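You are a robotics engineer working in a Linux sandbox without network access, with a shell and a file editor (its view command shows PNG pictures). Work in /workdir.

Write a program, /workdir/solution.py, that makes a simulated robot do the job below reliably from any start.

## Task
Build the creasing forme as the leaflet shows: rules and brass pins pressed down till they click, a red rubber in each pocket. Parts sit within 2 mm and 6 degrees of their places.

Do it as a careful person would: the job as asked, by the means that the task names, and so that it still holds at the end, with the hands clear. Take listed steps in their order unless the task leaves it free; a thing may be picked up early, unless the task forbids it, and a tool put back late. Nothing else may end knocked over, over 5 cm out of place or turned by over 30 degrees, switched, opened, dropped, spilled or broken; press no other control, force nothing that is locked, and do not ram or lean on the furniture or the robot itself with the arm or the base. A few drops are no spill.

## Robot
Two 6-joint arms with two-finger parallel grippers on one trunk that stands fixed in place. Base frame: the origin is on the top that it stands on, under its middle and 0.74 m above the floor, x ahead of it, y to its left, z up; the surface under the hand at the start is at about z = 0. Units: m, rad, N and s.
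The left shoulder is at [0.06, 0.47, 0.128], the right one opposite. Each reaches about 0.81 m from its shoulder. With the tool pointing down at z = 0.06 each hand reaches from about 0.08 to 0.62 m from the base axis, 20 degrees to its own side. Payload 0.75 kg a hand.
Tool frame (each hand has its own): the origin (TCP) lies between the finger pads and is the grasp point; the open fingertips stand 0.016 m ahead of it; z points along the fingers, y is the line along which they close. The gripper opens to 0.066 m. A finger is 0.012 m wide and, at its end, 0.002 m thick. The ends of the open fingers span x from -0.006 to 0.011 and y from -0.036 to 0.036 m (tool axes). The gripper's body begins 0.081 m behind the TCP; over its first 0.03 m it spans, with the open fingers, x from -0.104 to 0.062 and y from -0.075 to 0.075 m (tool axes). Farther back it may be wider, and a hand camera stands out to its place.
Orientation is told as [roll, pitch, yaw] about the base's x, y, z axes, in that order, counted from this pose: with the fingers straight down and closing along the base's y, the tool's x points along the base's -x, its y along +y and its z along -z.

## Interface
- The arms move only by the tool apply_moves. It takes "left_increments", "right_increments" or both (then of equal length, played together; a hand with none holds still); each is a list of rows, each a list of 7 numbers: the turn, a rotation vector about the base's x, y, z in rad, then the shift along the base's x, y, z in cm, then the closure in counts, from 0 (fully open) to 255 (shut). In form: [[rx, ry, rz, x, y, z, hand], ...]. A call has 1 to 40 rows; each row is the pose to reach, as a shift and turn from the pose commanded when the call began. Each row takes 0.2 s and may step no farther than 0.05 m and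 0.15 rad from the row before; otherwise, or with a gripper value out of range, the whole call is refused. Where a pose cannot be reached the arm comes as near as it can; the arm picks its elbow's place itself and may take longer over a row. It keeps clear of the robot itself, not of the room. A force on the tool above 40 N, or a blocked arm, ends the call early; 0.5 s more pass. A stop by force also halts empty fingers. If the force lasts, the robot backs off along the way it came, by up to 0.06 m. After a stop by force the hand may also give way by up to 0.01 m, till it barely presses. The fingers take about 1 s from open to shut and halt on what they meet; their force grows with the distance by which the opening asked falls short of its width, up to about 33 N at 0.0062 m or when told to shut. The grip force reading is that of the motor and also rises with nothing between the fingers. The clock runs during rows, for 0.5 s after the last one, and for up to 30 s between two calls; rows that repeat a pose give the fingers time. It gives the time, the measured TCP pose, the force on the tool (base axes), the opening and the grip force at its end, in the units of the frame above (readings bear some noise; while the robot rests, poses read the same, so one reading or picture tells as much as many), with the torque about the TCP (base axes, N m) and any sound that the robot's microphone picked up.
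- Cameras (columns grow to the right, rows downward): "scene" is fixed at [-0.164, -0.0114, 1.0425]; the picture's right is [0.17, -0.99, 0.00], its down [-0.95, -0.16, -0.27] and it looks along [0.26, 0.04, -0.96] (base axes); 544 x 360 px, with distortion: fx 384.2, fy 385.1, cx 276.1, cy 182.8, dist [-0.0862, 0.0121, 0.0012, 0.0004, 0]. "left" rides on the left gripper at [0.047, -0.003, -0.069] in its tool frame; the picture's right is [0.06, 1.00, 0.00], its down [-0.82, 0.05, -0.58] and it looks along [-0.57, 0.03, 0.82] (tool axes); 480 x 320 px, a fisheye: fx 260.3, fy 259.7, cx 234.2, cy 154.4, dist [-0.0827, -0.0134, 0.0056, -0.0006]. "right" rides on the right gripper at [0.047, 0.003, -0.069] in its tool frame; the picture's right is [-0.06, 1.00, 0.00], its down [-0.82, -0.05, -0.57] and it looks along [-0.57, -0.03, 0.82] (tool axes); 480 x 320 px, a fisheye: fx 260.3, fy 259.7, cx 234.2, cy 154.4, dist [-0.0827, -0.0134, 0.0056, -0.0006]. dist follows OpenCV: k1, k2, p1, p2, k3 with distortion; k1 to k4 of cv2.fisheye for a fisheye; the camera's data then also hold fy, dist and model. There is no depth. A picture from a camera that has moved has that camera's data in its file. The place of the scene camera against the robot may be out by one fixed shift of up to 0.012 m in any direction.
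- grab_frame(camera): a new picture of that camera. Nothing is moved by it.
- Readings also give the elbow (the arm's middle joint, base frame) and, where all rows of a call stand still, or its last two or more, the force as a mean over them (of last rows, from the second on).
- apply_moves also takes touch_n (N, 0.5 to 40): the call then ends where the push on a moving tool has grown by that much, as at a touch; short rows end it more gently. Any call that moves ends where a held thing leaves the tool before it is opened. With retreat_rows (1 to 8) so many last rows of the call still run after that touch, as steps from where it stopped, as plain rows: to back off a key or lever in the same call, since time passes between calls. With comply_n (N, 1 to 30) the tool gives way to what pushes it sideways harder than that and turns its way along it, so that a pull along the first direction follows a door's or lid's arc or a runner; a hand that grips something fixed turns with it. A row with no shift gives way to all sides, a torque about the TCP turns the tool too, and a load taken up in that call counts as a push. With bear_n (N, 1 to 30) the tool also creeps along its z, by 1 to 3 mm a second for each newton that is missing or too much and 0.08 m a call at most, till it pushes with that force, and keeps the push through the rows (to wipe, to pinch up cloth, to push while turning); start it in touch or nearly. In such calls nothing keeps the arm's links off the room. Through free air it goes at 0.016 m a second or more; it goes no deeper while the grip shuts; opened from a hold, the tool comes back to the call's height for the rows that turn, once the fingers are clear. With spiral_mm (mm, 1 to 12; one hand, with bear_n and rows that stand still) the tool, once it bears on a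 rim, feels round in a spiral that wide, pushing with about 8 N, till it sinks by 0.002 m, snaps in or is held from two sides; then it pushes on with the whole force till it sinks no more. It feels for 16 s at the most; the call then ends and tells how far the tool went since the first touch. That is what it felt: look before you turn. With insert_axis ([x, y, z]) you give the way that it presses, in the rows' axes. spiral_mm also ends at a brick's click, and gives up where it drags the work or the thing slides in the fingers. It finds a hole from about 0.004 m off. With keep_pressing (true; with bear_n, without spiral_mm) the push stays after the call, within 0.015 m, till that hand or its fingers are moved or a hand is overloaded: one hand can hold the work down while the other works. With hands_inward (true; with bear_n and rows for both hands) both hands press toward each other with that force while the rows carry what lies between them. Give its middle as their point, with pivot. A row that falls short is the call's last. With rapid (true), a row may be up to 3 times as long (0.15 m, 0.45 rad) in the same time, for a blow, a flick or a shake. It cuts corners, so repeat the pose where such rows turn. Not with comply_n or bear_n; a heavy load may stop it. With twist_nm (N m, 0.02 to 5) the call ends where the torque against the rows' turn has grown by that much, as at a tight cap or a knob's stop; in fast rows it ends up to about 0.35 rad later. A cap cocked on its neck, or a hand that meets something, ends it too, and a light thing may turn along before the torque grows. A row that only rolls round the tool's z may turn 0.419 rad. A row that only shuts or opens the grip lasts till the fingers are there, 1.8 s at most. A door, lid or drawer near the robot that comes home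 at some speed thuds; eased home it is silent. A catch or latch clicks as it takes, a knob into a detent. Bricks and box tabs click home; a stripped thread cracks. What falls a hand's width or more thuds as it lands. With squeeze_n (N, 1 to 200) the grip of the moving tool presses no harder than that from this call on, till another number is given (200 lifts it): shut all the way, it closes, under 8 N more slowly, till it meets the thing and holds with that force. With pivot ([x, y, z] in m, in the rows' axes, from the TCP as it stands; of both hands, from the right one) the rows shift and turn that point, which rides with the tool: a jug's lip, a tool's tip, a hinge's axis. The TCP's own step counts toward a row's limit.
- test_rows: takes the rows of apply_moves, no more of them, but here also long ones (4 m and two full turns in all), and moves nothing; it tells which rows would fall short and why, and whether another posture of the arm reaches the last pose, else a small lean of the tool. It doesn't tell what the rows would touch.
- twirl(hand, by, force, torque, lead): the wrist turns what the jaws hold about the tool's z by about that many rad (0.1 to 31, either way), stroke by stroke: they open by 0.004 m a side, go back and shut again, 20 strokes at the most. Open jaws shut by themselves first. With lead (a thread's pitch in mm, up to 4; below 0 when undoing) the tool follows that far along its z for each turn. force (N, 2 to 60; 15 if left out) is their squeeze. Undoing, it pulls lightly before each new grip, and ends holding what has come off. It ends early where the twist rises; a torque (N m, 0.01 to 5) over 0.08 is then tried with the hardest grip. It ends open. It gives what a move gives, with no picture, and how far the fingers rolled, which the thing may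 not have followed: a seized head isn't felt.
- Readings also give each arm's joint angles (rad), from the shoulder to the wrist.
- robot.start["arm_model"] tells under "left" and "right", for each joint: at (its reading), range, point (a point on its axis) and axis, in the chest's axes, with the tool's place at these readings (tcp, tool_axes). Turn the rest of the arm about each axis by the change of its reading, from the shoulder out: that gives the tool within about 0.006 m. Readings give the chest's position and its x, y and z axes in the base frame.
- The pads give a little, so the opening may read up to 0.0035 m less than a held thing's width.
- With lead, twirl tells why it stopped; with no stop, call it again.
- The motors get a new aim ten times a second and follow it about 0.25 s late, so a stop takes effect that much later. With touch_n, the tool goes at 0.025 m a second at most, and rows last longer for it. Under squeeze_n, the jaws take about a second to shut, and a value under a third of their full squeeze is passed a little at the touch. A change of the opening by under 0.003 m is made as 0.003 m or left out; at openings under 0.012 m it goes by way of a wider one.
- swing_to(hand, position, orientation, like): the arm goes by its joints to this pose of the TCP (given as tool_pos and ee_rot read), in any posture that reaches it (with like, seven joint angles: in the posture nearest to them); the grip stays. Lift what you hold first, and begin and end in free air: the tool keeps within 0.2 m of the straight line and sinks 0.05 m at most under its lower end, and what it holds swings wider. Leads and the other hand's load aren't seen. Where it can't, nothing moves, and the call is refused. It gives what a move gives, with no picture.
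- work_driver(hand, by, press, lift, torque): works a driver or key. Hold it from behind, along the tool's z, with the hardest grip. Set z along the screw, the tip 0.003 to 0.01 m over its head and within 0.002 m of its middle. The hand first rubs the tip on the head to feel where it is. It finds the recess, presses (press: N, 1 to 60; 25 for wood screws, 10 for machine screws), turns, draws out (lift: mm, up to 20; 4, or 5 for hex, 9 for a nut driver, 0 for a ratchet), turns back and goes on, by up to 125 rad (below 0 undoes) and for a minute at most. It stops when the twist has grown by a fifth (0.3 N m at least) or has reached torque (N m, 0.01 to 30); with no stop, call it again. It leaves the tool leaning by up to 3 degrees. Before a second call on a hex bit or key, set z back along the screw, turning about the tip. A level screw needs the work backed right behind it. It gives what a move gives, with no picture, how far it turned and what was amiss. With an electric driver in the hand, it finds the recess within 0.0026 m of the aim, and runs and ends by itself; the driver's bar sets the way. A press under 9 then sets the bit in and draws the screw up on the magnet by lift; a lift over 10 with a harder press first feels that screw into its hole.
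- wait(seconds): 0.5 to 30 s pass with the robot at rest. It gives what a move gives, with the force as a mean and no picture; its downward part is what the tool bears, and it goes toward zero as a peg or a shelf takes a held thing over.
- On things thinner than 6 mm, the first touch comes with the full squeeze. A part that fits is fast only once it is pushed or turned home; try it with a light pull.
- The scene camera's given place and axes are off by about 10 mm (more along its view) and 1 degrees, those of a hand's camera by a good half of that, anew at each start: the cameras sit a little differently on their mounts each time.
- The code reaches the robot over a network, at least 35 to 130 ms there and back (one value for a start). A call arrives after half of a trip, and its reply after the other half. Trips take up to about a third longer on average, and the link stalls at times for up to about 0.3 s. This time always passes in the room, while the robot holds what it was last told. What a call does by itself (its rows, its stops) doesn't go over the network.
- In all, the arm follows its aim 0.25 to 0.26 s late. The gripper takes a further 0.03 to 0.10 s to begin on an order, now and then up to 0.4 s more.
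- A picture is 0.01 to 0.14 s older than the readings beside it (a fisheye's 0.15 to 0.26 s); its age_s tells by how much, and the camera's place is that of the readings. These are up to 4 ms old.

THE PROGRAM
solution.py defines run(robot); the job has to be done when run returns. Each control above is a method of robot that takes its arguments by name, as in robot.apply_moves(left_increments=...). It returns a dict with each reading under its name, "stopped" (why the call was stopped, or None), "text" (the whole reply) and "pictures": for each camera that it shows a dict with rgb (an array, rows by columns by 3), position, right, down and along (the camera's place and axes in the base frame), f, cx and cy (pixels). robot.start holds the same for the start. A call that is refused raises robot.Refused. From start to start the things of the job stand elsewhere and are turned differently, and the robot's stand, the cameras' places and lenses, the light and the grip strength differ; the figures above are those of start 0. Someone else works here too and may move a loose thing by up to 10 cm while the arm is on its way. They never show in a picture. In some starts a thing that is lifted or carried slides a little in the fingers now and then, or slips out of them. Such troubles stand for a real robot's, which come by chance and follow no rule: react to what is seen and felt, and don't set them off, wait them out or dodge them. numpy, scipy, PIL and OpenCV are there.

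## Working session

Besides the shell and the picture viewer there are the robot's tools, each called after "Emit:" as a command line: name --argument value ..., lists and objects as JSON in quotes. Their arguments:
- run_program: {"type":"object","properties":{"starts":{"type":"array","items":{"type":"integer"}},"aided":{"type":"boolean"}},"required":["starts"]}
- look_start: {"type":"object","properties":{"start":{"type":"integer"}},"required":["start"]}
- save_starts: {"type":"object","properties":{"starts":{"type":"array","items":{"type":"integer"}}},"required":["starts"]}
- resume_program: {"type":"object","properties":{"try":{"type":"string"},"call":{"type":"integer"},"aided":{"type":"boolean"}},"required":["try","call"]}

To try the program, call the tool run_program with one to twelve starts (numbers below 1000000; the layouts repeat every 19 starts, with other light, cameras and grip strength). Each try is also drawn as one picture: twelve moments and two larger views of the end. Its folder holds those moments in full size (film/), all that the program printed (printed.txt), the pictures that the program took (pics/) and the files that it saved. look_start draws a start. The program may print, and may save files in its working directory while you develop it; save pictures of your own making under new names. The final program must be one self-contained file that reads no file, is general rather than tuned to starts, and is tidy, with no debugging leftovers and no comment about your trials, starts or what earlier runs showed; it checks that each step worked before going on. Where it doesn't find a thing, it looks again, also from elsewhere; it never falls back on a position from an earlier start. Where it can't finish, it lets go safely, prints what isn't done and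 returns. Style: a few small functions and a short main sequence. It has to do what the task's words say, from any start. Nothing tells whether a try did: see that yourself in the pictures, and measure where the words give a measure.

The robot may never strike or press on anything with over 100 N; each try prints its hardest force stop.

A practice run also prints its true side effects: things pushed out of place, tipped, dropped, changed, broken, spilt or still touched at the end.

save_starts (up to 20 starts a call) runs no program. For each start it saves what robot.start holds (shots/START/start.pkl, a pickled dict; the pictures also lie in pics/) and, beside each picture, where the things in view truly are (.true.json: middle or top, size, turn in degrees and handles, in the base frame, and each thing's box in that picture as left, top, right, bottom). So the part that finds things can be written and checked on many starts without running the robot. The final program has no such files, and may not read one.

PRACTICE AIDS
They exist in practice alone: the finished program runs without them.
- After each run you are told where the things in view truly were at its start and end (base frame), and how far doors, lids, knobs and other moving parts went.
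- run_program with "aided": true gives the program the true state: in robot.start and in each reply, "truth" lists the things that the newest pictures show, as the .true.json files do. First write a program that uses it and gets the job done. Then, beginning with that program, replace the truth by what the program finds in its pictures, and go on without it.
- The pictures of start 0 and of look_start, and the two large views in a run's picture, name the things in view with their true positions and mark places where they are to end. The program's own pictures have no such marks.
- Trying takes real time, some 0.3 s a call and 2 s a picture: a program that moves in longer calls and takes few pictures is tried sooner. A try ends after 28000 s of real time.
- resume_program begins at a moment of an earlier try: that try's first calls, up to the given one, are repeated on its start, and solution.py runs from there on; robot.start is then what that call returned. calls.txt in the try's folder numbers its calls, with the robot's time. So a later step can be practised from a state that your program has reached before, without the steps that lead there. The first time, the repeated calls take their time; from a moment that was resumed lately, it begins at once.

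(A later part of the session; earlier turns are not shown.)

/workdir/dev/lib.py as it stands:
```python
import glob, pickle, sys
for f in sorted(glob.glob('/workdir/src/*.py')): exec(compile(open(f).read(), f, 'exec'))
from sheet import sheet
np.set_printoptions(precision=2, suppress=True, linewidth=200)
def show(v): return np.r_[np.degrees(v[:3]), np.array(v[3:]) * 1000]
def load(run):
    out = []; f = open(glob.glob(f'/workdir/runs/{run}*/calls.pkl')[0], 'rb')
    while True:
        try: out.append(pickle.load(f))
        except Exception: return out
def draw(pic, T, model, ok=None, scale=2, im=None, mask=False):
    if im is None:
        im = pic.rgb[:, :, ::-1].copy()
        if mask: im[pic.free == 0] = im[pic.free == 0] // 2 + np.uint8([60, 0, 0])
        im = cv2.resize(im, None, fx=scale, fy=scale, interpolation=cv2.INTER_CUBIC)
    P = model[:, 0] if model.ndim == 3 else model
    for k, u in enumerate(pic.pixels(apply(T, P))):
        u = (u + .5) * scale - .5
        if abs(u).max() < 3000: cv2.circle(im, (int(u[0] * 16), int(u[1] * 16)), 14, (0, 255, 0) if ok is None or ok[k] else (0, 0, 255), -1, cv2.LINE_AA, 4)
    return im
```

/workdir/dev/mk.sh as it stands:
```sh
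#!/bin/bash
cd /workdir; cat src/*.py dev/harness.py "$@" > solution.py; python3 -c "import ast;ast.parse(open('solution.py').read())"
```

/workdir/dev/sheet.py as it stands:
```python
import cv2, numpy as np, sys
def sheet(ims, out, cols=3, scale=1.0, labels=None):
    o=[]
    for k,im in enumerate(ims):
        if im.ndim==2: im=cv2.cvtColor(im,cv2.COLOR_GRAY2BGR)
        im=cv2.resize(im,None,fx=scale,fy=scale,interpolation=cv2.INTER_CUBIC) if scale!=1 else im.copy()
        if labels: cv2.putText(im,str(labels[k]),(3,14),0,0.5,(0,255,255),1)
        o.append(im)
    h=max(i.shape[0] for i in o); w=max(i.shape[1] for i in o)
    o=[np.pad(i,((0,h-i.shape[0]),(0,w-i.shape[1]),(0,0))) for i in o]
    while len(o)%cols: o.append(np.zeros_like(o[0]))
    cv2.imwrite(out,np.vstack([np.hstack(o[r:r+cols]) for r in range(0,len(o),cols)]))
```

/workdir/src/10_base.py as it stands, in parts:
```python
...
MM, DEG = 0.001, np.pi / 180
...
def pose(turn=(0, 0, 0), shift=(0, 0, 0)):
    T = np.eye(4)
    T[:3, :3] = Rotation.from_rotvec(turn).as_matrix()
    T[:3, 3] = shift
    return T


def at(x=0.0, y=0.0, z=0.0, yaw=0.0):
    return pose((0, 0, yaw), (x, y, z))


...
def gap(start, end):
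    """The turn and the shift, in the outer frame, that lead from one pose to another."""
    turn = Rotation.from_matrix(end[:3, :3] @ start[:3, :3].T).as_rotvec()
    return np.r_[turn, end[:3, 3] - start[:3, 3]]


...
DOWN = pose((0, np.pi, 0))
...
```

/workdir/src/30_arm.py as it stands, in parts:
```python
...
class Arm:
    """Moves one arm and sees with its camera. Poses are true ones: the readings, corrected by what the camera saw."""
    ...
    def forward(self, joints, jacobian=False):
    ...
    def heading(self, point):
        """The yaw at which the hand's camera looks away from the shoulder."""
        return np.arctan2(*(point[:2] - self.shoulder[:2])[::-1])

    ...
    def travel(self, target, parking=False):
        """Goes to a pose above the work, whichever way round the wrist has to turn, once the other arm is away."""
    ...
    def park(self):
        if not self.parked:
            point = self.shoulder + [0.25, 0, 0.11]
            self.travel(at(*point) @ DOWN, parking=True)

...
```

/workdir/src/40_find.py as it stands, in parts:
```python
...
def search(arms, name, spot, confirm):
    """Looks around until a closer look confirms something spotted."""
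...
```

```bash
cd /workdir && sed -n '316,324p;484,560p' runs/026_start7/out.txt | grep -v 'sight forme' | cut -c1-190
```

```text
    * 437.1  | heard: snap
  press 14 snap [0.7, 5.5, 16.3] long c [0.175, 0.11, 0.017] y90 t0 [0.005, 0.028] dz29.0
  CLICKED
checkpoint 407
medium rule [('right', 3.4, 20, array([ 30., -85.]))] 57.8
      sight rack of short rules 115 0.61 [-0.26 -0.49 -0.53  3.09 -4.25 -0.87]
      sight rack of short rules 61 0.43 [ 0.31 -0.78 -0.34  0.33 -0.39 -0.27]
TROUBLE the rack of short rules was not seen
checkpoint 413
    stage [ 2.21 -0.23 -1.46] medium [0.128, -0.025, 0.032] y90 t4 [0.018, 0.045] dz19.9
    stage [ 2.94  0.96 -0.72] medium [0.129, -0.024, 0.029] y90 t2 [0.017, 0.042] dz20.5
      push 1.5 [-0.17  0.02 -0.24 -2.94 -1.08 -0.73] [-2.5, -20.1, 5.4]  medium [0.129, -0.024, 0.029] y90 t2 [0.017, 0.042] dz20.5
      push 1.5 [-0.18  0.41 -0.1  -1.53  0.37 -2.25] [-0.1, -19.4, 0.5]  medium [0.128, -0.022, 0.028] y90 t2 [0.015, 0.04] dz20.2
      push 3.2 [-0.24  0.15 -0.1  -0.55  0.22 -2.77] [-0.5, 1.3, 8.3]  medium [0.128, -0.021, 0.027] y90 t3 [0.014, 0.04] dz20.1
      push 3.2 [-0.2  -0.01 -0.08 -0.05  0.12 -3.5 ] [0.2, 3.8, 11.3]  medium [0.128, -0.021, 0.027] y90 t4 [0.013, 0.04] dz19.4
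      push 5.9 [-0.04 -0.11 -0.17  0.16  0.16 -3.88] [1.0, 1.6, 11.4]  medium [0.128, -0.021, 0.026] y90 t5 [0.013, 0.04] dz20.1
      push 5.9 [-0.03 -0.44 -0.13  1.08  0.06 -5.67] [1.5, 8.4, 12.3]  medium [0.128, -0.02, 0.025] y89 t8 [0.01, 0.04] dz19.7
      push 5.9 [-0.17 -0.33 -0.16  0.9   0.12 -7.5 ] [-1.1, -4.0, 9.2]  medium [0.128, -0.021, 0.023] y90 t12 [0.007, 0.04] dz20.3
      push 5.9 [-0.16 -0.22 -0.15  0.89  0.12 -9.4 ] [-1.5, -8.0, 12.1]  medium [0.128, -0.021, 0.023] y90 t14 [0.005, 0.04] dz18.4
      push 9.8 [-0.16 -0.22 -0.15  0.89  0.12 -9.4 ] [0.5, 9.6, 18.3]  medium [0.128, -0.021, 0.023] y90 t14 [0.005, 0.04] dz18.4
      push 15.7 [-0.2  -0.56 -0.14  1.06  0.11 -9.6 ] [1.6, 11.7, 21.5]  medium [0.128, -0.021, 0.023] y90 t14 [0.005, 0.04] dz18.2
      push 24.6 [-0.2  -0.56 -0.14  1.06  0.11 -9.6 ] [0.8, 5.1, 24.4]  medium [0.128, -0.021, 0.023] y90 t14 [0.005, 0.04] dz18.2
  pushed 24.6 sunk 9.6  medium [0.128, -0.021, 0.023] y90 t14 [0.005, 0.04] dz18.2
  placed 1  medium [0.128, -0.021, 0.023] y90 t14 [0.005, 0.04] dz62.2
  home [0.27 0.   0.03 0.15 0.78 1.44]
  press 8  [3.3, 7.1, 30.2] medium [0.128, -0.021, 0.023] y90 t14 [0.005, 0.04] dz29.3
  press 14  [1.8, -0.1, 33.1] medium [0.128, -0.021, 0.023] y90 t14 [0.005, 0.04] dz30.2
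    * 696.3  | stopped in row 4 (right hand): the force on the tool passed its limit at 41 N (the readings are from after the stop); the commanded pose is now the measured one
  press failed stopped in row 4 (right hand): the force on the tool passed its limit at 41 N (the readings are from after the stop); the commanded pose is now the measured one
  NOT CLICKED
  pick medium rule [-0.4   0.26  0.14 -0.19  1.07 -0.07] opening 0.0016
  hold 8 [-0.   -0.   -0.   -0.53  0.   -1.56] medium [0.12, -0.021, 0.072] y90 t14 [0.054, 0.089] dz14.1
  tamp [-0.16 -0.25  0.12  0.75 -1.2  -2.1 ] medium [0.119, -0.022, 0.034] y90 t13 [0.017, 0.052] dz14.5
  hold 7 [ 0.   -0.   -0.   -0.53  0.   -0.  ] medium [0.12, -0.023, 0.058] y90 t13 [0.041, 0.076] dz14.2
  enter 0 4 [-1 -1] q2 1.50 miss [-2.69 -1.86 -0.6 ]
    stage [-4.72  0.39 -1.95] medium [0.124, -0.024, 0.036] y87 t24 [0.016, 0.056] dz13.2
    stage [-2.54  0.31 -5.61] medium [0.128, -0.022, 0.032] y90 t20 [0.012, 0.052] dz14.5
    stage [ 1.8 -0.2 -4.2] medium [0.128, -0.018, 0.034] y90 t20 [0.014, 0.054] dz13.6
    stage [ 2.1  -0.13 -7.88] medium [0.128, -0.02, 0.026] y90 t12 [0.009, 0.043] dz13.6
      push 1.5 [-0.02  0.5  -0.07 -2.1   0.1  -8.12] [-3.7, 19.2, -0.5]  medium [0.128, -0.02, 0.026] y90 t12 [0.009, 0.043] dz13.6
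      push 5.5 [  0.12   0.34  -0.11  -0.85   0.73 -10.33] [-1.3, 7.1, 8.9]  medium [0.128, -0.021, 0.023] y90 t13 [0.006, 0.04] dz14.4
      push 5.5 [  0.11   0.34  -0.11  -1.16   0.67 -11.17] [1.7, -3.0, 15.9]  medium [0.128, -0.021, 0.023] y90 t14 [0.005, 0.04] dz13.5
      push 9.2 [  0.11   0.34  -0.11  -1.16   0.67 -11.17] [1.3, -1.8, 14.1]  medium [0.128, -0.021, 0.023] y90 t14 [0.005, 0.04] dz13.5
      push 14.9 [  0.     0.04  -0.05  -1.16   1.02 -11.65] [2.8, -10.4, 20.4]  medium [0.128, -0.021, 0.023] y90 t14 [0.005, 0.04] dz13.1
      push 23.3 [  0.     0.04  -0.05  -1.16   1.02 -11.65] [-0.8, 10.6, 17.8]  medium [0.128, -0.021, 0.023] y90 t14 [0.005, 0.04] dz13.1
  pushed 23.3 sunk 11.6  medium [0.128, -0.021, 0.023] y90 t14 [0.005, 0.04] dz13.1
  placed 0  medium [0.128, -0.023, 0.023] y90 t14 [0.005, 0.041] dz58.2
  home [0.3  0.07 0.22 0.56 0.19 1.39]
  press 8  [1.4, -7.3, 28.9] medium [0.128, -0.023, 0.023] y90 t14 [0.005, 0.041] dz29.4
  press 14  [-0.4, 4.2, 27.7] medium [0.128, -0.023, 0.023] y90 t14 [0.005, 0.041] dz29.4
    * 763.1  | stopped in row 4 (left hand): the force on the tool passed its limit at 41 N (the readings are from after the stop); the commanded pose is now the measured one
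  press failed stopped in row 4 (left hand): the force on the tool passed its limit at 41 N (the readings are from after the stop); the commanded pose is now the measured one
  NOT CLICKED
```

```bash
cd /workdir && grep -H 'left the tool' runs/*/out.txt | grep '\*' | cut -c1-130; echo; for d in runs/*; do [ -f $d/out.txt ] && echo "$(basename $d) $(grep -c '^  pick' $d/out.txt)"; done | awk '{split($1,a,"_"); c[a[2]]+=$2; r[a[2]]=r[a[2]]" "a[1]":"$2} END{for(k in c) print k, c[k], r[k]}' | sort -V
```

```text
runs/020_start0/out.txt:    * 572.4 stopped in row 3 (left hand): the held thing left the tool; the commanded pose is now the meas
runs/025_start1/out.txt:    * 69.8 stopped in row 1 (left hand): the held thing left the tool; the commanded pose is now the measu
runs/026_start13/out.txt:    * 116.8 stopped in row 6 (right hand): the held thing left the tool; the commanded pose is now the me
runs/026_start13/out.txt:    * 292.5 stopped in row 5 (left hand): the held thing left the tool; the commanded pose is now the mea
runs/026_start14/out.txt:    * 575.6 stopped in row 9 (left hand): the held thing left the tool; the commanded pose is now the mea
runs/026_start5/out.txt:    * 2373.4 stopped in row 6 (left hand): the held thing left the tool; the commanded pose is now the mea
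runs/026_start6/out.txt:    * 1233.3 heard: snap | stopped in row 2 (left hand): the held thing left the tool; the commanded pose 

start0 51  005:0 007:0 008:0 009:0 010:0 011:0 012:0 013:0 014:1 015:12 016:0 017:0 018:5 019:1 020:1 021:0 022:7 023:2 026:19 027:3
start1 37  024:17 025:1 026:19
start2 3  025:3
start3 22  024:3 025:3 026:16
start4 19  026:19
start5 27  025:1 026:23 027:3
start6 23  026:20 027:3
start7 23  026:22 027:1
start8 10  024:7 025:3
start9 16  026:16
start10 19  026:19
start11 23  026:20 027:3
start12 3  025:3
start13 19  026:19
start14 22  026:19 027:3
start15 3  025:3
start17 2  025:2
```

```bash
cd /workdir && grep -H '^  hold' runs/026*/out.txt | awk '{print}' | python3 -c "
import sys,re
for l in sys.stdin:
    v=[float(x) for x in re.search(r'\[(.*?)\]',l)[1].split()]
    if abs(v[5])>2.2 or abs(v[3])>2.2: print(l.strip()[9:150])
" | head -50
```

```text
start1/out.txt:  hold 8 [ 0.    0.   -0.   -0.31 -0.   -2.99] long c [0.175, -0.058, 0.064] y-90 t4 [0.049, 0.079] dz19.8
start1/out.txt:  hold 8 [ 0.    0.   -0.   -0.22 -0.   -2.21] long c [0.173, -0.058, 0.064] y-89 t1 [0.051, 0.076] dz19.0
start1/out.txt:  hold 8 [ 0.    0.   -0.   -0.31 -0.   -2.91] long c [0.175, 0.118, 0.068] y-90 t5 [0.052, 0.083] dz20.0
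start1/out.txt:  hold 7 [-0.    0.    0.    0.68 -0.    2.72] short  [0.122, -0.068, 0.069] y-90 t1 [0.057, 0.08] dz19.2
start1/out.txt:  hold 8 [ 0.   -0.   -0.    0.42 -0.    2.92] short  [0.12, 0.031, 0.066] y-91 t0 [0.054, 0.078] dz18.1
start1/out.txt:  hold 12 [ 0.   -0.86  0.   -0.06 -0.    2.29] -
start10/out.txt:  hold 3 [-0.    0.    0.   -0.32 -0.   -3.21] long c [0.175, -0.058, 0.065] y-90 t2 [0.051, 0.078] dz17.7
start10/out.txt:  hold 8 [ 0.    0.   -0.   -0.25  0.   -2.53] long c [0.176, -0.058, 0.063] y-90 t3 [0.049, 0.077] dz17.8
start10/out.txt:  hold 3 [ 0.    0.   -0.   -0.4  -0.   -3.84] long c [0.177, -0.058, 0.065] y-90 t3 [0.051, 0.078] dz17.9
start10/out.txt:  hold 8 [-0.    0.    0.   -0.33 -0.   -3.24] long c [0.175, 0.118, 0.066] y-90 t5 [0.051, 0.081] dz18.9
start10/out.txt:  hold 11 [ 0.   -0.93  0.   -0.04  0.    3.55] -
start11/out.txt:  hold 16 [-0.    0.    0.    1.17 -0.   -4.57] long c [0.176, 0.017, 0.066] y-90 t5 [0.051, 0.082] dz19.4
start11/out.txt:  hold 14 [ 0.   -0.    0.   -0.43  0.    2.85] long c [0.176, 0.016, 0.065] y-90 t4 [0.051, 0.08] dz19.0
start11/out.txt:  hold 15 [ 0.    0.    0.    1.16 -0.   -4.  ] long c [0.175, 0.017, 0.065] y-90 t4 [0.05, 0.08] dz18.1
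start11/out.txt:  hold 5 [ 0.   -0.   -0.    0.19 -0.    3.17] medium [0.268, 0.084, 0.067] y-90 t2 [0.054, 0.079] dz25.8
start11/out.txt:  hold 5 [-0.   -0.    0.    0.18 -0.    2.78] medium [0.267, 0.083, 0.065] y-90 t2 [0.053, 0.078] dz27.4
start11/out.txt:  hold 8 [-0.    0.    0.    0.3   0.    2.29] medium [0.269, 0.086, 0.069] y-90 t8 [0.053, 0.084] dz24.3
start11/out.txt:  hold 8 [ 0.    0.   -0.    2.91 -0.    0.  ] medium [0.269, 0.083, 0.053] y-91 t2 [0.04, 0.065] dz25.4
start11/out.txt:  hold 8 [ 0.   -0.   -0.   -0.43  0.   -3.02] medium [0.267, 0.082, 0.067] y-90 t11 [0.05, 0.083] dz21.7
start11/out.txt:  hold 8 [ 0.    0.   -0.    2.83 -0.    0.  ] medium [0.23, 0.082, 0.054] y-90 t0 [0.042, 0.066] dz19.8
start11/out.txt:  hold 16 [-0.   -0.    0.    0.06  0.    3.36] medium [0.081, -0.02, 0.064] y-90 t5 [0.05, 0.077] dz19.7
start11/out.txt:  hold 16 [ 0.   -0.79  0.   -0.01  0.    2.37] -
start11/out.txt:  hold 13 [ 0.   -0.86  0.   -0.05  0.    2.22] -
start13/out.txt:  hold 16 [ 0. -0. -0.  3.  0.  0.] short  [0.12, 0.017, 0.051] y90 t0 [0.039, 0.062] dz20.1
start13/out.txt:  hold 16 [-0.   -0.    0.    2.61  0.    0.  ] short  [0.232, 0.017, 0.052] y90 t0 [0.041, 0.064] dz18.5
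start13/out.txt:  hold 52 [ 0.   -0.   -0.   -0.    0.01  2.21] ejecti [0.171, -0.035, 0.063] y90 t0 [0.054, 0.072] dz15.7
start13/out.txt:  hold 11 [-0.   -1.95 -0.   -0.14 -0.    2.36] brass  [0.161, 0.059, 0.068] y117 t1 [0.056, 0.079] dz19.0
start13/out.txt:  hold 13 [-0.   -1.09 -0.   -0.04 -0.    2.91] brass  [0.264, -0.144, 0.064] y90 t0 [0.053, 0.076] dz19.5
start14/out.txt:  hold 16 [ 0.    0.   -0.    1.06 -0.   -3.46] long c [0.173, -0.05, 0.064] y90 t5 [0.049, 0.079] dz20.1
start14/out.txt:  hold 9 [ 0.    0.   -0.   -0.53  0.   -4.26] long c [0.173, -0.166, 0.065] y90 t7 [0.048, 0.082] dz18.3
start14/out.txt:  hold 10 [ 0.    0.   -0.   -0.57  0.   -2.24] long c [0.175, -0.167, 0.062] y90 t4 [0.048, 0.077] dz19.2
start14/out.txt:  hold 8 [ 0.    0.   -0.    2.83 -0.    0.  ] medium [0.083, -0.135, 0.052] y90 t2 [0.04, 0.065] dz30.3
start14/out.txt:  hold 64 [ 0.  -0.  -0.  -3.2  0.  -0. ] ejecti [0.174, 0.021, 0.049] y90 t1 [0.04, 0.058] dz20.8
start14/out.txt:  hold 10 [ 0.   -2.11  0.   -0.12  0.    3.7 ] brass  [0.265, -0.143, 0.067] y115 t1 [0.055, 0.079] dz16.6
start3/out.txt:  hold 16 [-0.   -0.    0.   -1.31  0.    4.68] short  [0.232, 0.019, 0.069] y91 t0 [0.057, 0.08] dz20.3
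start3/out.txt:  hold 16 [-0.   -0.    0.   -0.45  0.    4.79] short  [0.23, 0.017, 0.065] y90 t0 [0.053, 0.076] dz19.6
start3/out.txt:  hold 16 [ 0.   -0.   -0.   -0.49  0.    4.93] short  [0.231, 0.016, 0.065] y90 t0 [0.053, 0.077] dz20.9
start4/out.txt:  hold 8 [-0.    0.    0.   -2.79 -0.   -0.  ] long c [0.177, 0.018, 0.049] y90 t0 [0.038, 0.061] dz23.0
start4/out.txt:  hold 8 [-0.   -0.    0.    2.96  0.    0.  ] long c [0.178, 0.017, 0.051] y90 t0 [0.039, 0.063] dz21.4
start4/out.txt:  hold 8 [-0.    0.    0.   -0.33 -0.   -3.11] long c [0.176, 0.018, 0.066] y90 t6 [0.05, 0.082] dz20.9
start4/out.txt:  hold 7 [-0.   -0.    0.    0.25  0.    2.56] long c [0.176, 0.017, 0.066] y90 t4 [0.052, 0.08] dz20.6
start5/out.txt:  hold 16 [-0.   -0.    0.    0.19 -0.   -2.39] medium [0.519, 0.021, 0.058] y-90 t1 [0.045, 0.07] dz21.3
start5/out.txt:  hold 16 [ 0.   -0.   -0.   -0.1   0.    2.29] medium [0.37, -0.078, 0.063] y90 t3 [0.05, 0.077] dz28.1
start5/out.txt:  hold 8 [-0.   -0.    0.   -0.39 -0.   -3.37] medium [0.373, -0.081, 0.064] y91 t10 [0.048, 0.08] dz24.9
start5/out.txt:  hold 16 [ 0.    0.   -0.    3.93 -0.    0.  ] medium [0.37, -0.08, 0.056] y90 t1 [0.044, 0.068] dz20.8
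start5/out.txt:  hold 14 [-0.    0.    0.   -2.43 -0.   -0.  ] medium [0.373, -0.074, 0.052] y91 t0 [0.041, 0.064] dz21.9
start5/out.txt:  hold 8 [-0.    0.    0.    3.54 -0.    0.  ] medium [0.372, -0.079, 0.053] y91 t0 [0.041, 0.065] dz18.7
start5/out.txt:  hold 8 [-0.    0.    0.    2.99 -0.    0.  ] medium [0.372, -0.076, 0.054] y91 t0 [0.043, 0.066] dz22.2
start5/out.txt:  hold 52 [ 0.   -0.   -0.   -0.    0.    3.09] ejecti [0.425, 0.073, 0.067] y90 t0 [0.058, 0.076] dz13.5
start5/out.txt:  hold 22 [ 0.   -3.16  0.   -0.14  0.    4.01] -
```

```bash
cd /workdir && cat > dev/slip.py <<'E'
import sys; sys.path.insert(0,'/workdir/dev')
from lib import *
for run in sys.argv[1:]:
    L=[x for x in load(run) if x[0]!='note']
    for i,(n,k,r) in enumerate(L):
        if n=='apply_moves' and r['stopped'] and 'left the tool' in r['stopped']:
            side='left' if 'left_increments' in k else 'right'
            print('==',run,i,r['stopped'][:40])
            for n2,k2,r2 in L[i-3:i+3]:
                if n2=='apply_moves':
                    rows=np.array(k2.get(side+'_increments',[[0]*7]))
                    T=[t for t in r2.get('truth',[]) if 'holder' not in t['name']]
                    p=np.array(r2[side+'_tool_pos']); t=sorted(T,key=lambda t:np.linalg.norm((t['centre']-p)[:2]))[:1]
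                    print(' ',r2['clock'],'rows z',rows[:,5],'pos',p*1000,'open',r2[side+'_opening'],'F',r2[side+'_ft_force'],r2[side+'_grasp_force'],r2.get('heard'),[(x['name'][:6],x['centre'],x['tilt']) for x in t])
E
python3 dev/slip.py 025_start1/ 026_start13 2>&1 | cut -c1-260
```

```text
Traceback (most recent call last):
  File "/workdir/dev/slip.py", line 4, in <module>
    L=[x for x in load(run) if x[0]!='note']
                  ~~~~^^^^^
  File "/workdir/dev/lib.py", line 7, in load
    out = []; f = open(glob.glob(f'/workdir/runs/{run}*/calls.pkl')[0], 'rb')
                       ~~~~~~~~~~~~~~~~~~~~~~~~~~~~~~~~~~~~~~~~~~~~^^^
IndexError: list index out of range
```

```bash
cd /workdir && sed -i "s#glob.glob(f'/workdir/runs/{run}\*/calls.pkl')\[0\]#(glob.glob(f'/workdir/runs/{run}/calls.pkl') or glob.glob(f'/workdir/runs/{run}*/calls.pkl'))[0]#" dev/lib.py && ls runs/025_start1 runs/026_start13; du -sh runs; df -h . | tail -1; python3 dev/slip.py 025_start1 026_start13 2>&1 | cut -c1-260
```

```text
runs/025_start1:
calls.pkl
calls.txt
film
film.png
out.txt
pics
printed.txt
solution.py

runs/026_start13:
calls.pkl
calls.txt
film
film.png
out.txt
pics
printed.txt
solution.py
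8.5G	runs
/dev/vda        252G  9.9G   72G  13% /
== 025_start1 41 stopped in row 1 (left hand): the held t
  66.9 rows z [0. 0.] pos [205.5 388.7  39.1] open 0.0016 F [0.4, -0.2, 5.2] 33.4 None [('long c', [0.201, 0.384, 0.022], 1)]
  68.8 rows z [0.69 0.89 1.29 1.79 2.4  6.2 ] pos [204.8 389.1  93.6] open 0.0028 F [1.3, 0.7, -8.4] 0.2 None [('long c', [0.2, 0.383, 0.075], 0)]
  69.8 rows z [-0.42 -0.4  -0.54 -0.65 -0.76 -0.86 -0.95 -1.03 -1.1  -1.16 -1.21 -1.24 -1.27 -1.27 -1.27] pos [205.4 389.1  96. ] open 0.0 F [0.0, 0.8, 0.9] 25.9 None [('long c', [0.201, 0.383, 0.026], 7)]
== 026_start13 92 stopped in row 6 (right hand): the held 
  112.8 rows z [-0.64 -0.64 -0.64] pos [ 218.2 -321.4   39.8] open 0.0173 F [-0.4, 1.9, 7.7] 0.0 None [('long c', [0.217, -0.326, 0.022], 0)]
  114.3 rows z [0. 0.] pos [ 217.7 -321.6   39. ] open 0.0016 F [-1.8, -0.9, 4.1] 27.3 None [('long c', [0.217, -0.326, 0.022], 0)]
  116.8 rows z [0.86 1.06 1.46 1.96 2.57 6.38] pos [ 218.4 -321.6   93. ] open 0.0 F [-0.9, -3.7, -2.7] 18.9 None [('long c', [0.217, -0.327, 0.022], 0)]
  118.2 rows z [0. 0. 0. 0.] pos [ 218.4 -321.6   93. ] open 0.0 F [0.4, -0.2, 1.1] 18.6 None [('long c', [0.217, -0.327, 0.022], 0)]
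== 026_start13 262 stopped in row 5 (left hand): the held t
  289.0 rows z [-0.6 -0.6 -0.6] pos [  96.  -119.3   46.5] open 0.0016 F [-1.9, 19.9, 11.4] 27.3 None [('medium', [0.09, -0.129, 0.023], 5)]
  290.1 rows z [3.9  4.19] pos [  96.2 -119.2   46.5] open 0.0016 F [2.4, -21.9, -7.8] 26.9 None [('medium', [0.09, -0.129, 0.023], 5)]
  292.5 rows z [0.2 0.6 1.1 1.7 3. ] pos [  95.8 -116.8   75. ] open 0.0 F [0.5, 4.2, -0.7] 21.2 None [('medium', [0.09, -0.129, 0.023], 6)]
  293.9 rows z [0. 0. 0. 0.] pos [  95.8 -116.9   75.1] open 0.0 F [0.5, 3.5, -0.8] 21.1 None [('medium', [0.09, -0.129, 0.023], 6)]
```

```bash
cd /workdir && for s in 3 9; do echo == $s; awk '/^rubber|^brass/{f=1} f' runs/026_start$s/out.txt | grep -v -e '^      ' -e '^checkpoint' -e stage -e 'heard: snap$' -e '  hold' -e '  tamp' -e pushed -e enter| cut -c1-250 | grep -B2 -e '\*' -e TROUBLE -e ' not ' | head -24; done; grep -l test_rows runs/*/calls.txt | head
```

```text
== 3
rubber 74 0.77 [ -0.1    0.03 -29.36 181.66 469.95  18.23]
rubber [('left', 8.6, 35, array([-70.,   0.]))] 796.0
    * 801.1 left hand out of reach, approached as far as the arm can: row 2 (row 2: the arm would meet the robot's body; short by 0.026 m and 0.017 rad)
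TROUBLE the arm fell short
rubber 72 0.77 [ -0.04   0.01 -28.69 181.52 470.42  17.97]
rubber [('left', 10.2, 20, array([-20.,   0.]))] 808.3
    * 813.4 left hand out of reach, approached as far as the arm can: row 2 (row 2: the arm would meet the robot's body; short by 0.017 m and 0.0 rad)
TROUBLE the arm fell short
rubber 74 0.77 [  0.01   0.17 -28.77 180.54 470.17  17.54]
rubber [('left', 11.8, 35, array([-70.,   0.]))] 820.3
    * 823.8 left hand out of reach, approached as far as the arm can: row 8 (row 8: the arm would meet the robot's body; short by 0.004 m and 0.017 rad)
TROUBLE the arm fell short
rubber 74 0.77 [ -0.05   0.02 -28.66 181.2  470.25  17.99]
rubber [('left', 11.8, 10, array([-70.,   0.]))] 830.8
    * 834.5 left hand out of reach, approached as far as the arm can: row 9 (row 9: the arm would meet the robot's body; short by 0.006 m and 0.035 rad)
TROUBLE the arm fell short
rubber 71 0.74 [  0.2    0.04 149.5  180.81 470.15  18.5 ]
rubber [('left', 13.2, 28, array([-20.,   0.]))] 840.9
    * 847.1 left hand out of reach, approached as far as the arm can: row 21 (row 21: the arm would meet the robot's body; short by 0.004 m and 0.07 rad)
TROUBLE the arm fell short
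== 9
rubber 65 0.68 [  -0.14   -0.04  -24.24   68.93 -356.26   16.27]
rubber [('right', 10.5, 35, array([80.,  0.])), ('right', 0.1, 0, array([-20.,   0.]))] 720.3
    * 724.5 right hand out of reach, approached as far as the arm can: row 1 (row 1: the arm would meet the robot's body; short by 0.003 m and 0.017 rad)
TROUBLE the arm fell short
rubber 61 0.64 [  -0.11   -0.05  -24.93   68.29 -356.38   16.58]
rubber [('right', 13.0, 20, array([80.,  0.])), ('right', 0.1, 0, array([-20.,   0.]))] 734.8
    * 737.6 right hand out of reach, approached as far as the arm can: row 6 (row 6: the arm would meet the robot's body; short by 0.005 m and 0.017 rad)
TROUBLE the arm fell short
rubber 71 0.74 [  -0.04    0.25  151.54   68.45 -356.37   16.18]
rubber [('right', 14.5, 20, array([-20.,   0.]))] 748.0
    * 751.5 right hand out of reach, approached as far as the arm can: row 9 (row 9: the arm would meet the robot's body; short by 0.01 m and 0.105 rad)
TROUBLE the arm fell short
rubber 68 0.71 [  -0.08   -0.03  -25.81   68.19 -356.45   16.31]
rubber [('right', 13.7, 35, array([80.,  0.])), ('right', 0.1, 0, array([-20.,   0.]))] 763.0
    * 765.8 right hand out of reach, approached as far as the arm can: row 6 (row 6: the arm would meet the robot's body; short by 0.003 m and 0.017 rad)
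TROUBLE the arm fell short
rubber 69 0.72 [  -0.12   -0.1   -20.75   68.67 -355.76   16.45]
rubber [('right', 15.1, 20, array([-20.,   0.]))] 776.1
    * 779.6 right hand out of reach, approached as far as the arm can: row 9 (row 9: the arm would meet the robot's body; short by 0.005 m and 0.052 rad)
TROUBLE the arm fell short
--
brass pin [('left', 1.6, 10, array([100., -88.]))] 827.4
  pick brass pin [-0.4   0.04 -0.15  0.4   0.34  0.18] opening 0.0087
    * 864.6 left hand out of reach, approached as far as the arm can: row 6 (row 6: the arm would meet the robot's body; short by 0.003 m and 0.0 rad)
runs/004_start0/calls.txt
runs/016_start0/calls.txt
runs/017_start0/calls.txt
runs/021_start0/calls.txt
```

```bash
cd /workdir && cat > /tmp/rb.py <<'E'
import sys,json; sys.path.insert(0,'/workdir/dev')
from lib import *
class R: pass
for s in range(19):
    st=pickle.load(open(f'/workdir/shots/{s}/start.pkl','rb')); r=R(); r.start=st
    arms=[Arm(r,x) for x in ('left','right')]
    things={}
    for f in glob.glob(f'/workdir/shots/{s}/**/*.true.json',recursive=True):
        d=json.load(open(f)); d=d if isinstance(d,list) else d.get('things',d)
        for t in d:
            c=t.get('centre',t.get('middle',t.get('top')))
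            if 'rubber' in t['name']: things[tuple(c)]=t
    out=[]
    for c,t in things.items():
        d=[np.linalg.norm((np.array(c)-a.shoulder)[:2]) for a in arms]; a=arms[int(np.argmin(d))]
        out.append('(%.2f,%.2f) r%.3f/%.2f y%d'%(c[0],c[1],min(d),max(d),(t.get('yaw',t.get('turn',0))-np.degrees(a.heading(np.array(c))))%180))
    print(s,arms[0].shoulder*1000,' '.join(out))
E
python3 /tmp/rb.py; python3 - <<'E'
import sys; sys.path.insert(0,'/workdir/dev')
from lib import *
for n,k,r in load('021_start0'):
    if n=='test_rows': print({a:(b if not isinstance(b,(list,dict)) else '...') for a,b in r.items()}); break
E
```

```text
0 [ 60.  469.8 128. ] (0.04,-0.09) r0.377/0.56 y148 (0.04,-0.15) r0.316/0.63 y151 (-0.01,-0.28) r0.205/0.75 y18 (-0.01,-0.33) r0.151/0.81 y160
1 [ 59.9 470.1 128. ] (0.03,-0.12) r0.356/0.59 y22 (0.00,-0.27) r0.206/0.74 y7 (0.07,-0.22) r0.248/0.69 y40 (0.06,-0.33) r0.141/0.80 y23
2 [ 59.9 470.1 127.9] (0.09,-0.15) r0.321/0.62 y40 (0.02,-0.12) r0.352/0.59 y13 (0.02,-0.20) r0.275/0.67 y176 (0.09,-0.28) r0.196/0.75 y36
3 [ 60. 470. 128.] (0.35,0.15) r0.426/0.69 y156 (0.24,0.32) r0.237/0.81 y135 (0.29,0.28) r0.302/0.78 y161 (0.18,0.47) r0.125/0.95 y57
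4 [ 60.1 469.9 128. ] (0.03,-0.19) r0.279/0.66 y176 (0.02,-0.13) r0.347/0.60 y21 (-0.01,-0.27) r0.215/0.74 y175 (0.04,-0.29) r0.185/0.76 y159
5 [ 60.  469.8 128. ] (0.56,0.16) r0.591/0.80 y160 (0.56,0.22) r0.562/0.85 y128 (0.60,0.27) r0.573/0.92 y145 (0.54,0.37) r0.491/0.97 y114
6 [ 60.1 470.  127.9] (0.07,-0.20) r0.268/0.67 y44 (0.10,-0.16) r0.314/0.63 y163 (0.01,-0.24) r0.234/0.71 y40 (0.09,-0.26) r0.213/0.73 y175
7 [ 60.  470.1 128.1] (0.07,-0.21) r0.263/0.68 y156 (0.01,-0.25) r0.229/0.72 y9 (0.02,-0.32) r0.156/0.79 y147 (0.14,-0.28) r0.204/0.75 y1
8 [ 59.9 470.1 128.1] (0.02,-0.25) r0.221/0.72 y132 (0.00,-0.30) r0.182/0.77 y147 (0.12,-0.25) r0.230/0.72 y171
9 [ 59.8 470.  128. ] (0.01,-0.21) r0.266/0.68 y34 (0.00,-0.27) r0.205/0.75 y138 (0.08,-0.28) r0.189/0.75 y28 (0.07,-0.35) r0.117/0.82 y160
10 [ 59.9 469.9 128.1] (0.14,-0.18) r0.297/0.66 y154 (0.12,-0.26) r0.218/0.73 y6
11 [ 60.  469.9 128.3] (0.10,-0.20) r0.269/0.68 y38 (0.16,-0.23) r0.255/0.71 y164 (0.14,-0.28) r0.203/0.75 y64 (0.07,-0.26) r0.216/0.73 y36
12 [ 60.  470.  128.1] (0.16,0.12) r0.366/0.60 y168 (0.35,0.10) r0.469/0.64 y104 (0.25,0.14) r0.383/0.64 y19 (0.32,0.32) r0.298/0.83 y130
13 [ 60.  469.8 128. ] (0.32,0.09) r0.459/0.62 y118 (0.26,0.16) r0.367/0.66 y156 (0.34,0.25) r0.357/0.78 y112 (0.27,0.22) r0.330/0.72 y172
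14 [ 60.1 469.8 128.2] (0.34,0.09) r0.470/0.62 y139 (0.34,0.20) r0.385/0.73 y109 (0.36,0.28) r0.351/0.81 y164 (0.28,0.21) r0.339/0.72 y107
15 [ 60.  469.9 127.9] (0.08,-0.15) r0.317/0.62 y50 (0.13,-0.30) r0.178/0.78 y15
16 [ 60.2 470.  127.8] (0.03,-0.09) r0.380/0.56 y178 (0.14,-0.30) r0.185/0.78 y167 (0.07,-0.23) r0.243/0.70 y176 (0.02,-0.25) r0.222/0.72 y157
17 [ 59.9 470.  128.1] (0.02,-0.18) r0.294/0.65 y169 (-0.00,-0.22) r0.253/0.70 y164 (0.04,-0.32) r0.151/0.79 y170 (0.13,-0.35) r0.139/0.82 y171
18 [ 60.  470.1 127.7] (0.02,-0.11) r0.366/0.58 y5 (0.14,-0.28) r0.209/0.75 y18 (0.13,-0.32) r0.163/0.80 y29 (0.09,-0.27) r0.205/0.74 y9
{'stopped': None, 'text': "right hand would fall short: row 15, 16, 17, 18, 19 (row 15: the arm would meet the robot's body; short by 0.008 m and 0.0 rad; no clear posture reaches the last pose from here)", 'right hand would fall short': "row 15, 16, 17, 18, 19 (row 15: the arm would meet the robot's body; short by 0.008 m and 0.0 rad; no clear posture reaches the last pose from here)", 'truth': '...', 'pictures': '...'}
```

```bash
cd /workdir && cat > dev/e17.py <<'E'
def run(robot):
    import re
    arms = [Arm(robot, side) for side in ('left', 'right')]
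    arms[0].other, arms[1].other = arms[::-1]
    for a in arms: a.park()
    arm = arms[0]; out = []
    rs = np.arange(0.24, 0.06, -0.005)
    for bearing in (0, -90):
        base = at(*arm.shoulder[:2], 0, bearing * DEG)
        arm.travel(base @ at(0.27, 0, 0.22) @ DOWN); here = arm.forward(arm.aim)
        for z in (0.028, 0.075, 0.2):
            for roll in (0, 30, 60, 90, 120, 150, -30, -60, -90, -120, -150) if bearing == 0 and z < .1 else (0, 45, 90, -90):
                for lean in (-45, -30, -15, 0, 15, 30, 45):
                    R = at(yaw=roll * DEG) @ pose((0, -lean * DEG, 0)) @ DOWN
                    Ts = [base @ at(0.27, 0, 0.2) @ R] + [base @ at(r, 0, z) @ R for r in rs]
                    rows = [[*(gap(here, T) * [1, 1, 1, 100, 100, 100]).tolist(), 150] for T in Ts]
                    try: text = robot.test_rows(left_increments=rows)['text']
                    except robot.Refused as e: text = 'REF ' + str(e)
                    out.append((bearing, z, roll, lean, text))
                    _pk.dump(out, open('map.pkl', 'wb'))
E
dev/mk.sh dev/e17.py
```

```text
(no output)
```

Emit:
run_program --starts '[0]' --aided true

```text
start 0: the program ran to its end; ended at 23 s after 270 calls; force stops 0; side effects: none; picture: runs/028_start0/film.png
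truly, at the start (base frame, m): ejection rubber middle [0.04, -0.094, 0.009], turned -118.0 degrees; ejection rubber middle [0.039, -0.155, 0.009], turned -115.0 degrees; ejection rubber middle [-0.01, -0.278, 0.009], turned -51.0 degrees; ejection rubber middle [-0.005, -0.334, 0.009], turned -84.0 degrees; long creasing rule middle [0.297, 0.363, 0.022], turned -99.0 degrees; long creasing rule middle [0.292, 0.327, 0.022], turned -99.0 degrees; long creasing rule middle [0.286, 0.291, 0.022], turned -99.0 degrees; long creasing rule middle [0.281, 0.256, 0.022], turned -99.0 degrees; medium creasing rule middle [0.209, -0.238, 0.022], turned -108.0 degrees; medium creasing rule middle [0.243, -0.25, 0.022], turned -108.0 degrees; medium creasing rule middle [0.277, -0.261, 0.022], turned -108.0 degrees; medium creasing rule middle [0.312, -0.272, 0.022], turned -108.0 degrees; short creasing rule middle [0.186, -0.309, 0.022], turned -108.0 degrees; short creasing rule middle [0.22, -0.32, 0.022], turned -108.0 degrees; short creasing rule middle [0.254, -0.331, 0.022], turned -108.0 degrees; short creasing rule middle [0.289, -0.342, 0.022], turned -108.0 degrees
truly, at the end (base frame, m): ejection rubber middle [0.04, -0.094, 0.009], turned -118.0 degrees; ejection rubber middle [0.039, -0.155, 0.009], turned -115.0 degrees; ejection rubber middle [-0.01, -0.278, 0.009], turned -51.0 degrees; ejection rubber middle [-0.005, -0.334, 0.009], turned -84.0 degrees; long creasing rule middle [0.297, 0.363, 0.022], turned -99.0 degrees; long creasing rule middle [0.292, 0.327, 0.022], turned -99.0 degrees; long creasing rule middle [0.286, 0.291, 0.022], turned -99.0 degrees; long creasing rule middle [0.281, 0.256, 0.022], turned -99.0 degrees; medium creasing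 rule middle [0.209, -0.238, 0.022], turned -108.0 degrees; medium creasing rule middle [0.243, -0.25, 0.022], turned -108.0 degrees; medium creasing rule middle [0.277, -0.261, 0.022], turned -108.0 degrees; medium creasing rule middle [0.312, -0.272, 0.022], turned -108.0 degrees; short creasing rule middle [0.186, -0.309, 0.022], turned -108.0 degrees; short creasing rule middle [0.22, -0.32, 0.022], turned -108.0 degrees; short creasing rule middle [0.254, -0.331, 0.022], turned -108.0 degrees; short creasing rule middle [0.289, -0.342, 0.022], turned -108.0 degrees
```

```bash
cd /workdir && cat > /tmp/mp.py <<'E'
import pickle,re,numpy as np,collections
out=pickle.load(open('/workdir/runs/028_start0/map.pkl','rb'))
rs=np.arange(0.24,0.06,-0.005)
T=collections.defaultdict(dict); why=collections.Counter()
for b,z,roll,lean,t in out:
    m=re.search(r'\(row (\d+): ([^;]*);',t)
    if t.startswith('REF'): v='REF'; why[t[:80]]+=1
    elif m: k=int(m[1]); why[m[2]]+=1; v=('%3d'%round(rs[k-2]*1000) if k>1 else ' >>')+('b' if 'body' in m[2] else 'j')
    else: v='  ok'; why[t[:60]]+=1
    T[b,z,roll][lean]=v
for k,v in T.items(): print('%4d %.3f %4d'%k,*v.values())
print(why)
E
python3 /tmp/mp.py
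```

```text
   0 0.028    0 115b 115b 120b 135b 175b 200b 210b
   0 0.028   30 135b 135b 145b 160b 170b 185b 215b
   0 0.028   60 150b 160b 165b 170b 175b 190b 210b
   0 0.028   90 175b 180b 165b 165b 165b 175b 170b
   0 0.028  120 210b 195b 175b 165b 160b 155b 150b
   0 0.028  150 240b 240b 170b 155b 145b 130b 130b
   0 0.028  -30 135b 135b 145b 155b 175b 195b 210b
   0 0.028  -60 150b 155b 165b 170b 175b 195b 210b
   0 0.028  -90 175b 175b 165b 165b 170b 175b 180b
   0 0.028 -120 210b 195b 175b 170b 165b 155b 150b
   0 0.028 -150 240b 240b 170b 160b 145b 135b 130b
   0 0.075    0 125b 125b 120b 120b 125b 145b 165b
   0 0.075   30 140b 140b 140b 140b 145b 155b 170b
   0 0.075   60 145b 150b 150b 150b 155b 160b 165b
   0 0.075   90 165b 160b 155b 150b 150b 155b 160b
   0 0.075  120 175b 155b 150b 150b 145b 145b 145b
   0 0.075  150 240b 160b 140b 135b 135b 130b 135b
   0 0.075  -30 140b 135b 135b 140b 145b 150b 160b
   0 0.075  -60 145b 145b 145b 150b 150b 155b 170b
   0 0.075  -90 160b 155b 150b 155b 155b 160b 165b
   0 0.075 -120 170b 160b 155b 150b 150b 150b 145b
   0 0.075 -150 240b 165b 145b 140b 135b 135b 135b
   0 0.200    0   ok   ok   ok   ok   ok   ok 105b
   0 0.200   45   ok   ok   ok   ok   ok  80b  95b
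   0 0.200   90  75b   ok   ok   ok   ok   ok  75b
   0 0.200  -90  75b   ok   ok   ok   ok   ok  75b
 -90 0.028    0 115b 115b 115b 130b 180b 200b 210b
 -90 0.028   45 130b 135b 145b 155b 170b 190b 215b
 -90 0.028   90 165b 165b 165b 165b 165b 175b 175b
 -90 0.028  -90 175b 175b 165b 165b 165b 165b 165b
 -90 0.075    0 125b 120b 120b 120b 125b 145b 205b
 -90 0.075   45 135b 135b 135b 135b 145b 155b 180b
 -90 0.075   90 150b 150b 150b 155b 155b 160b 160b
 -90 0.075  -90 160b 160b 155b 155b 150b 150b 150b
 -90 0.200    0   ok   ok   ok   ok   ok   ok  95b
 -90 0.200   45   ok   ok   ok   ok   ok  80b 105j
 -90 0.200   90  75b   ok   ok   ok   ok   ok  75b
 -90 0.200  -90  75b   ok   ok   ok   ok   ok  75b
Counter({"the arm would meet the robot's body": 223, 'every row is in reach': 42, 'joint 1 at its end (1 is at the shoulder)': 1})
```

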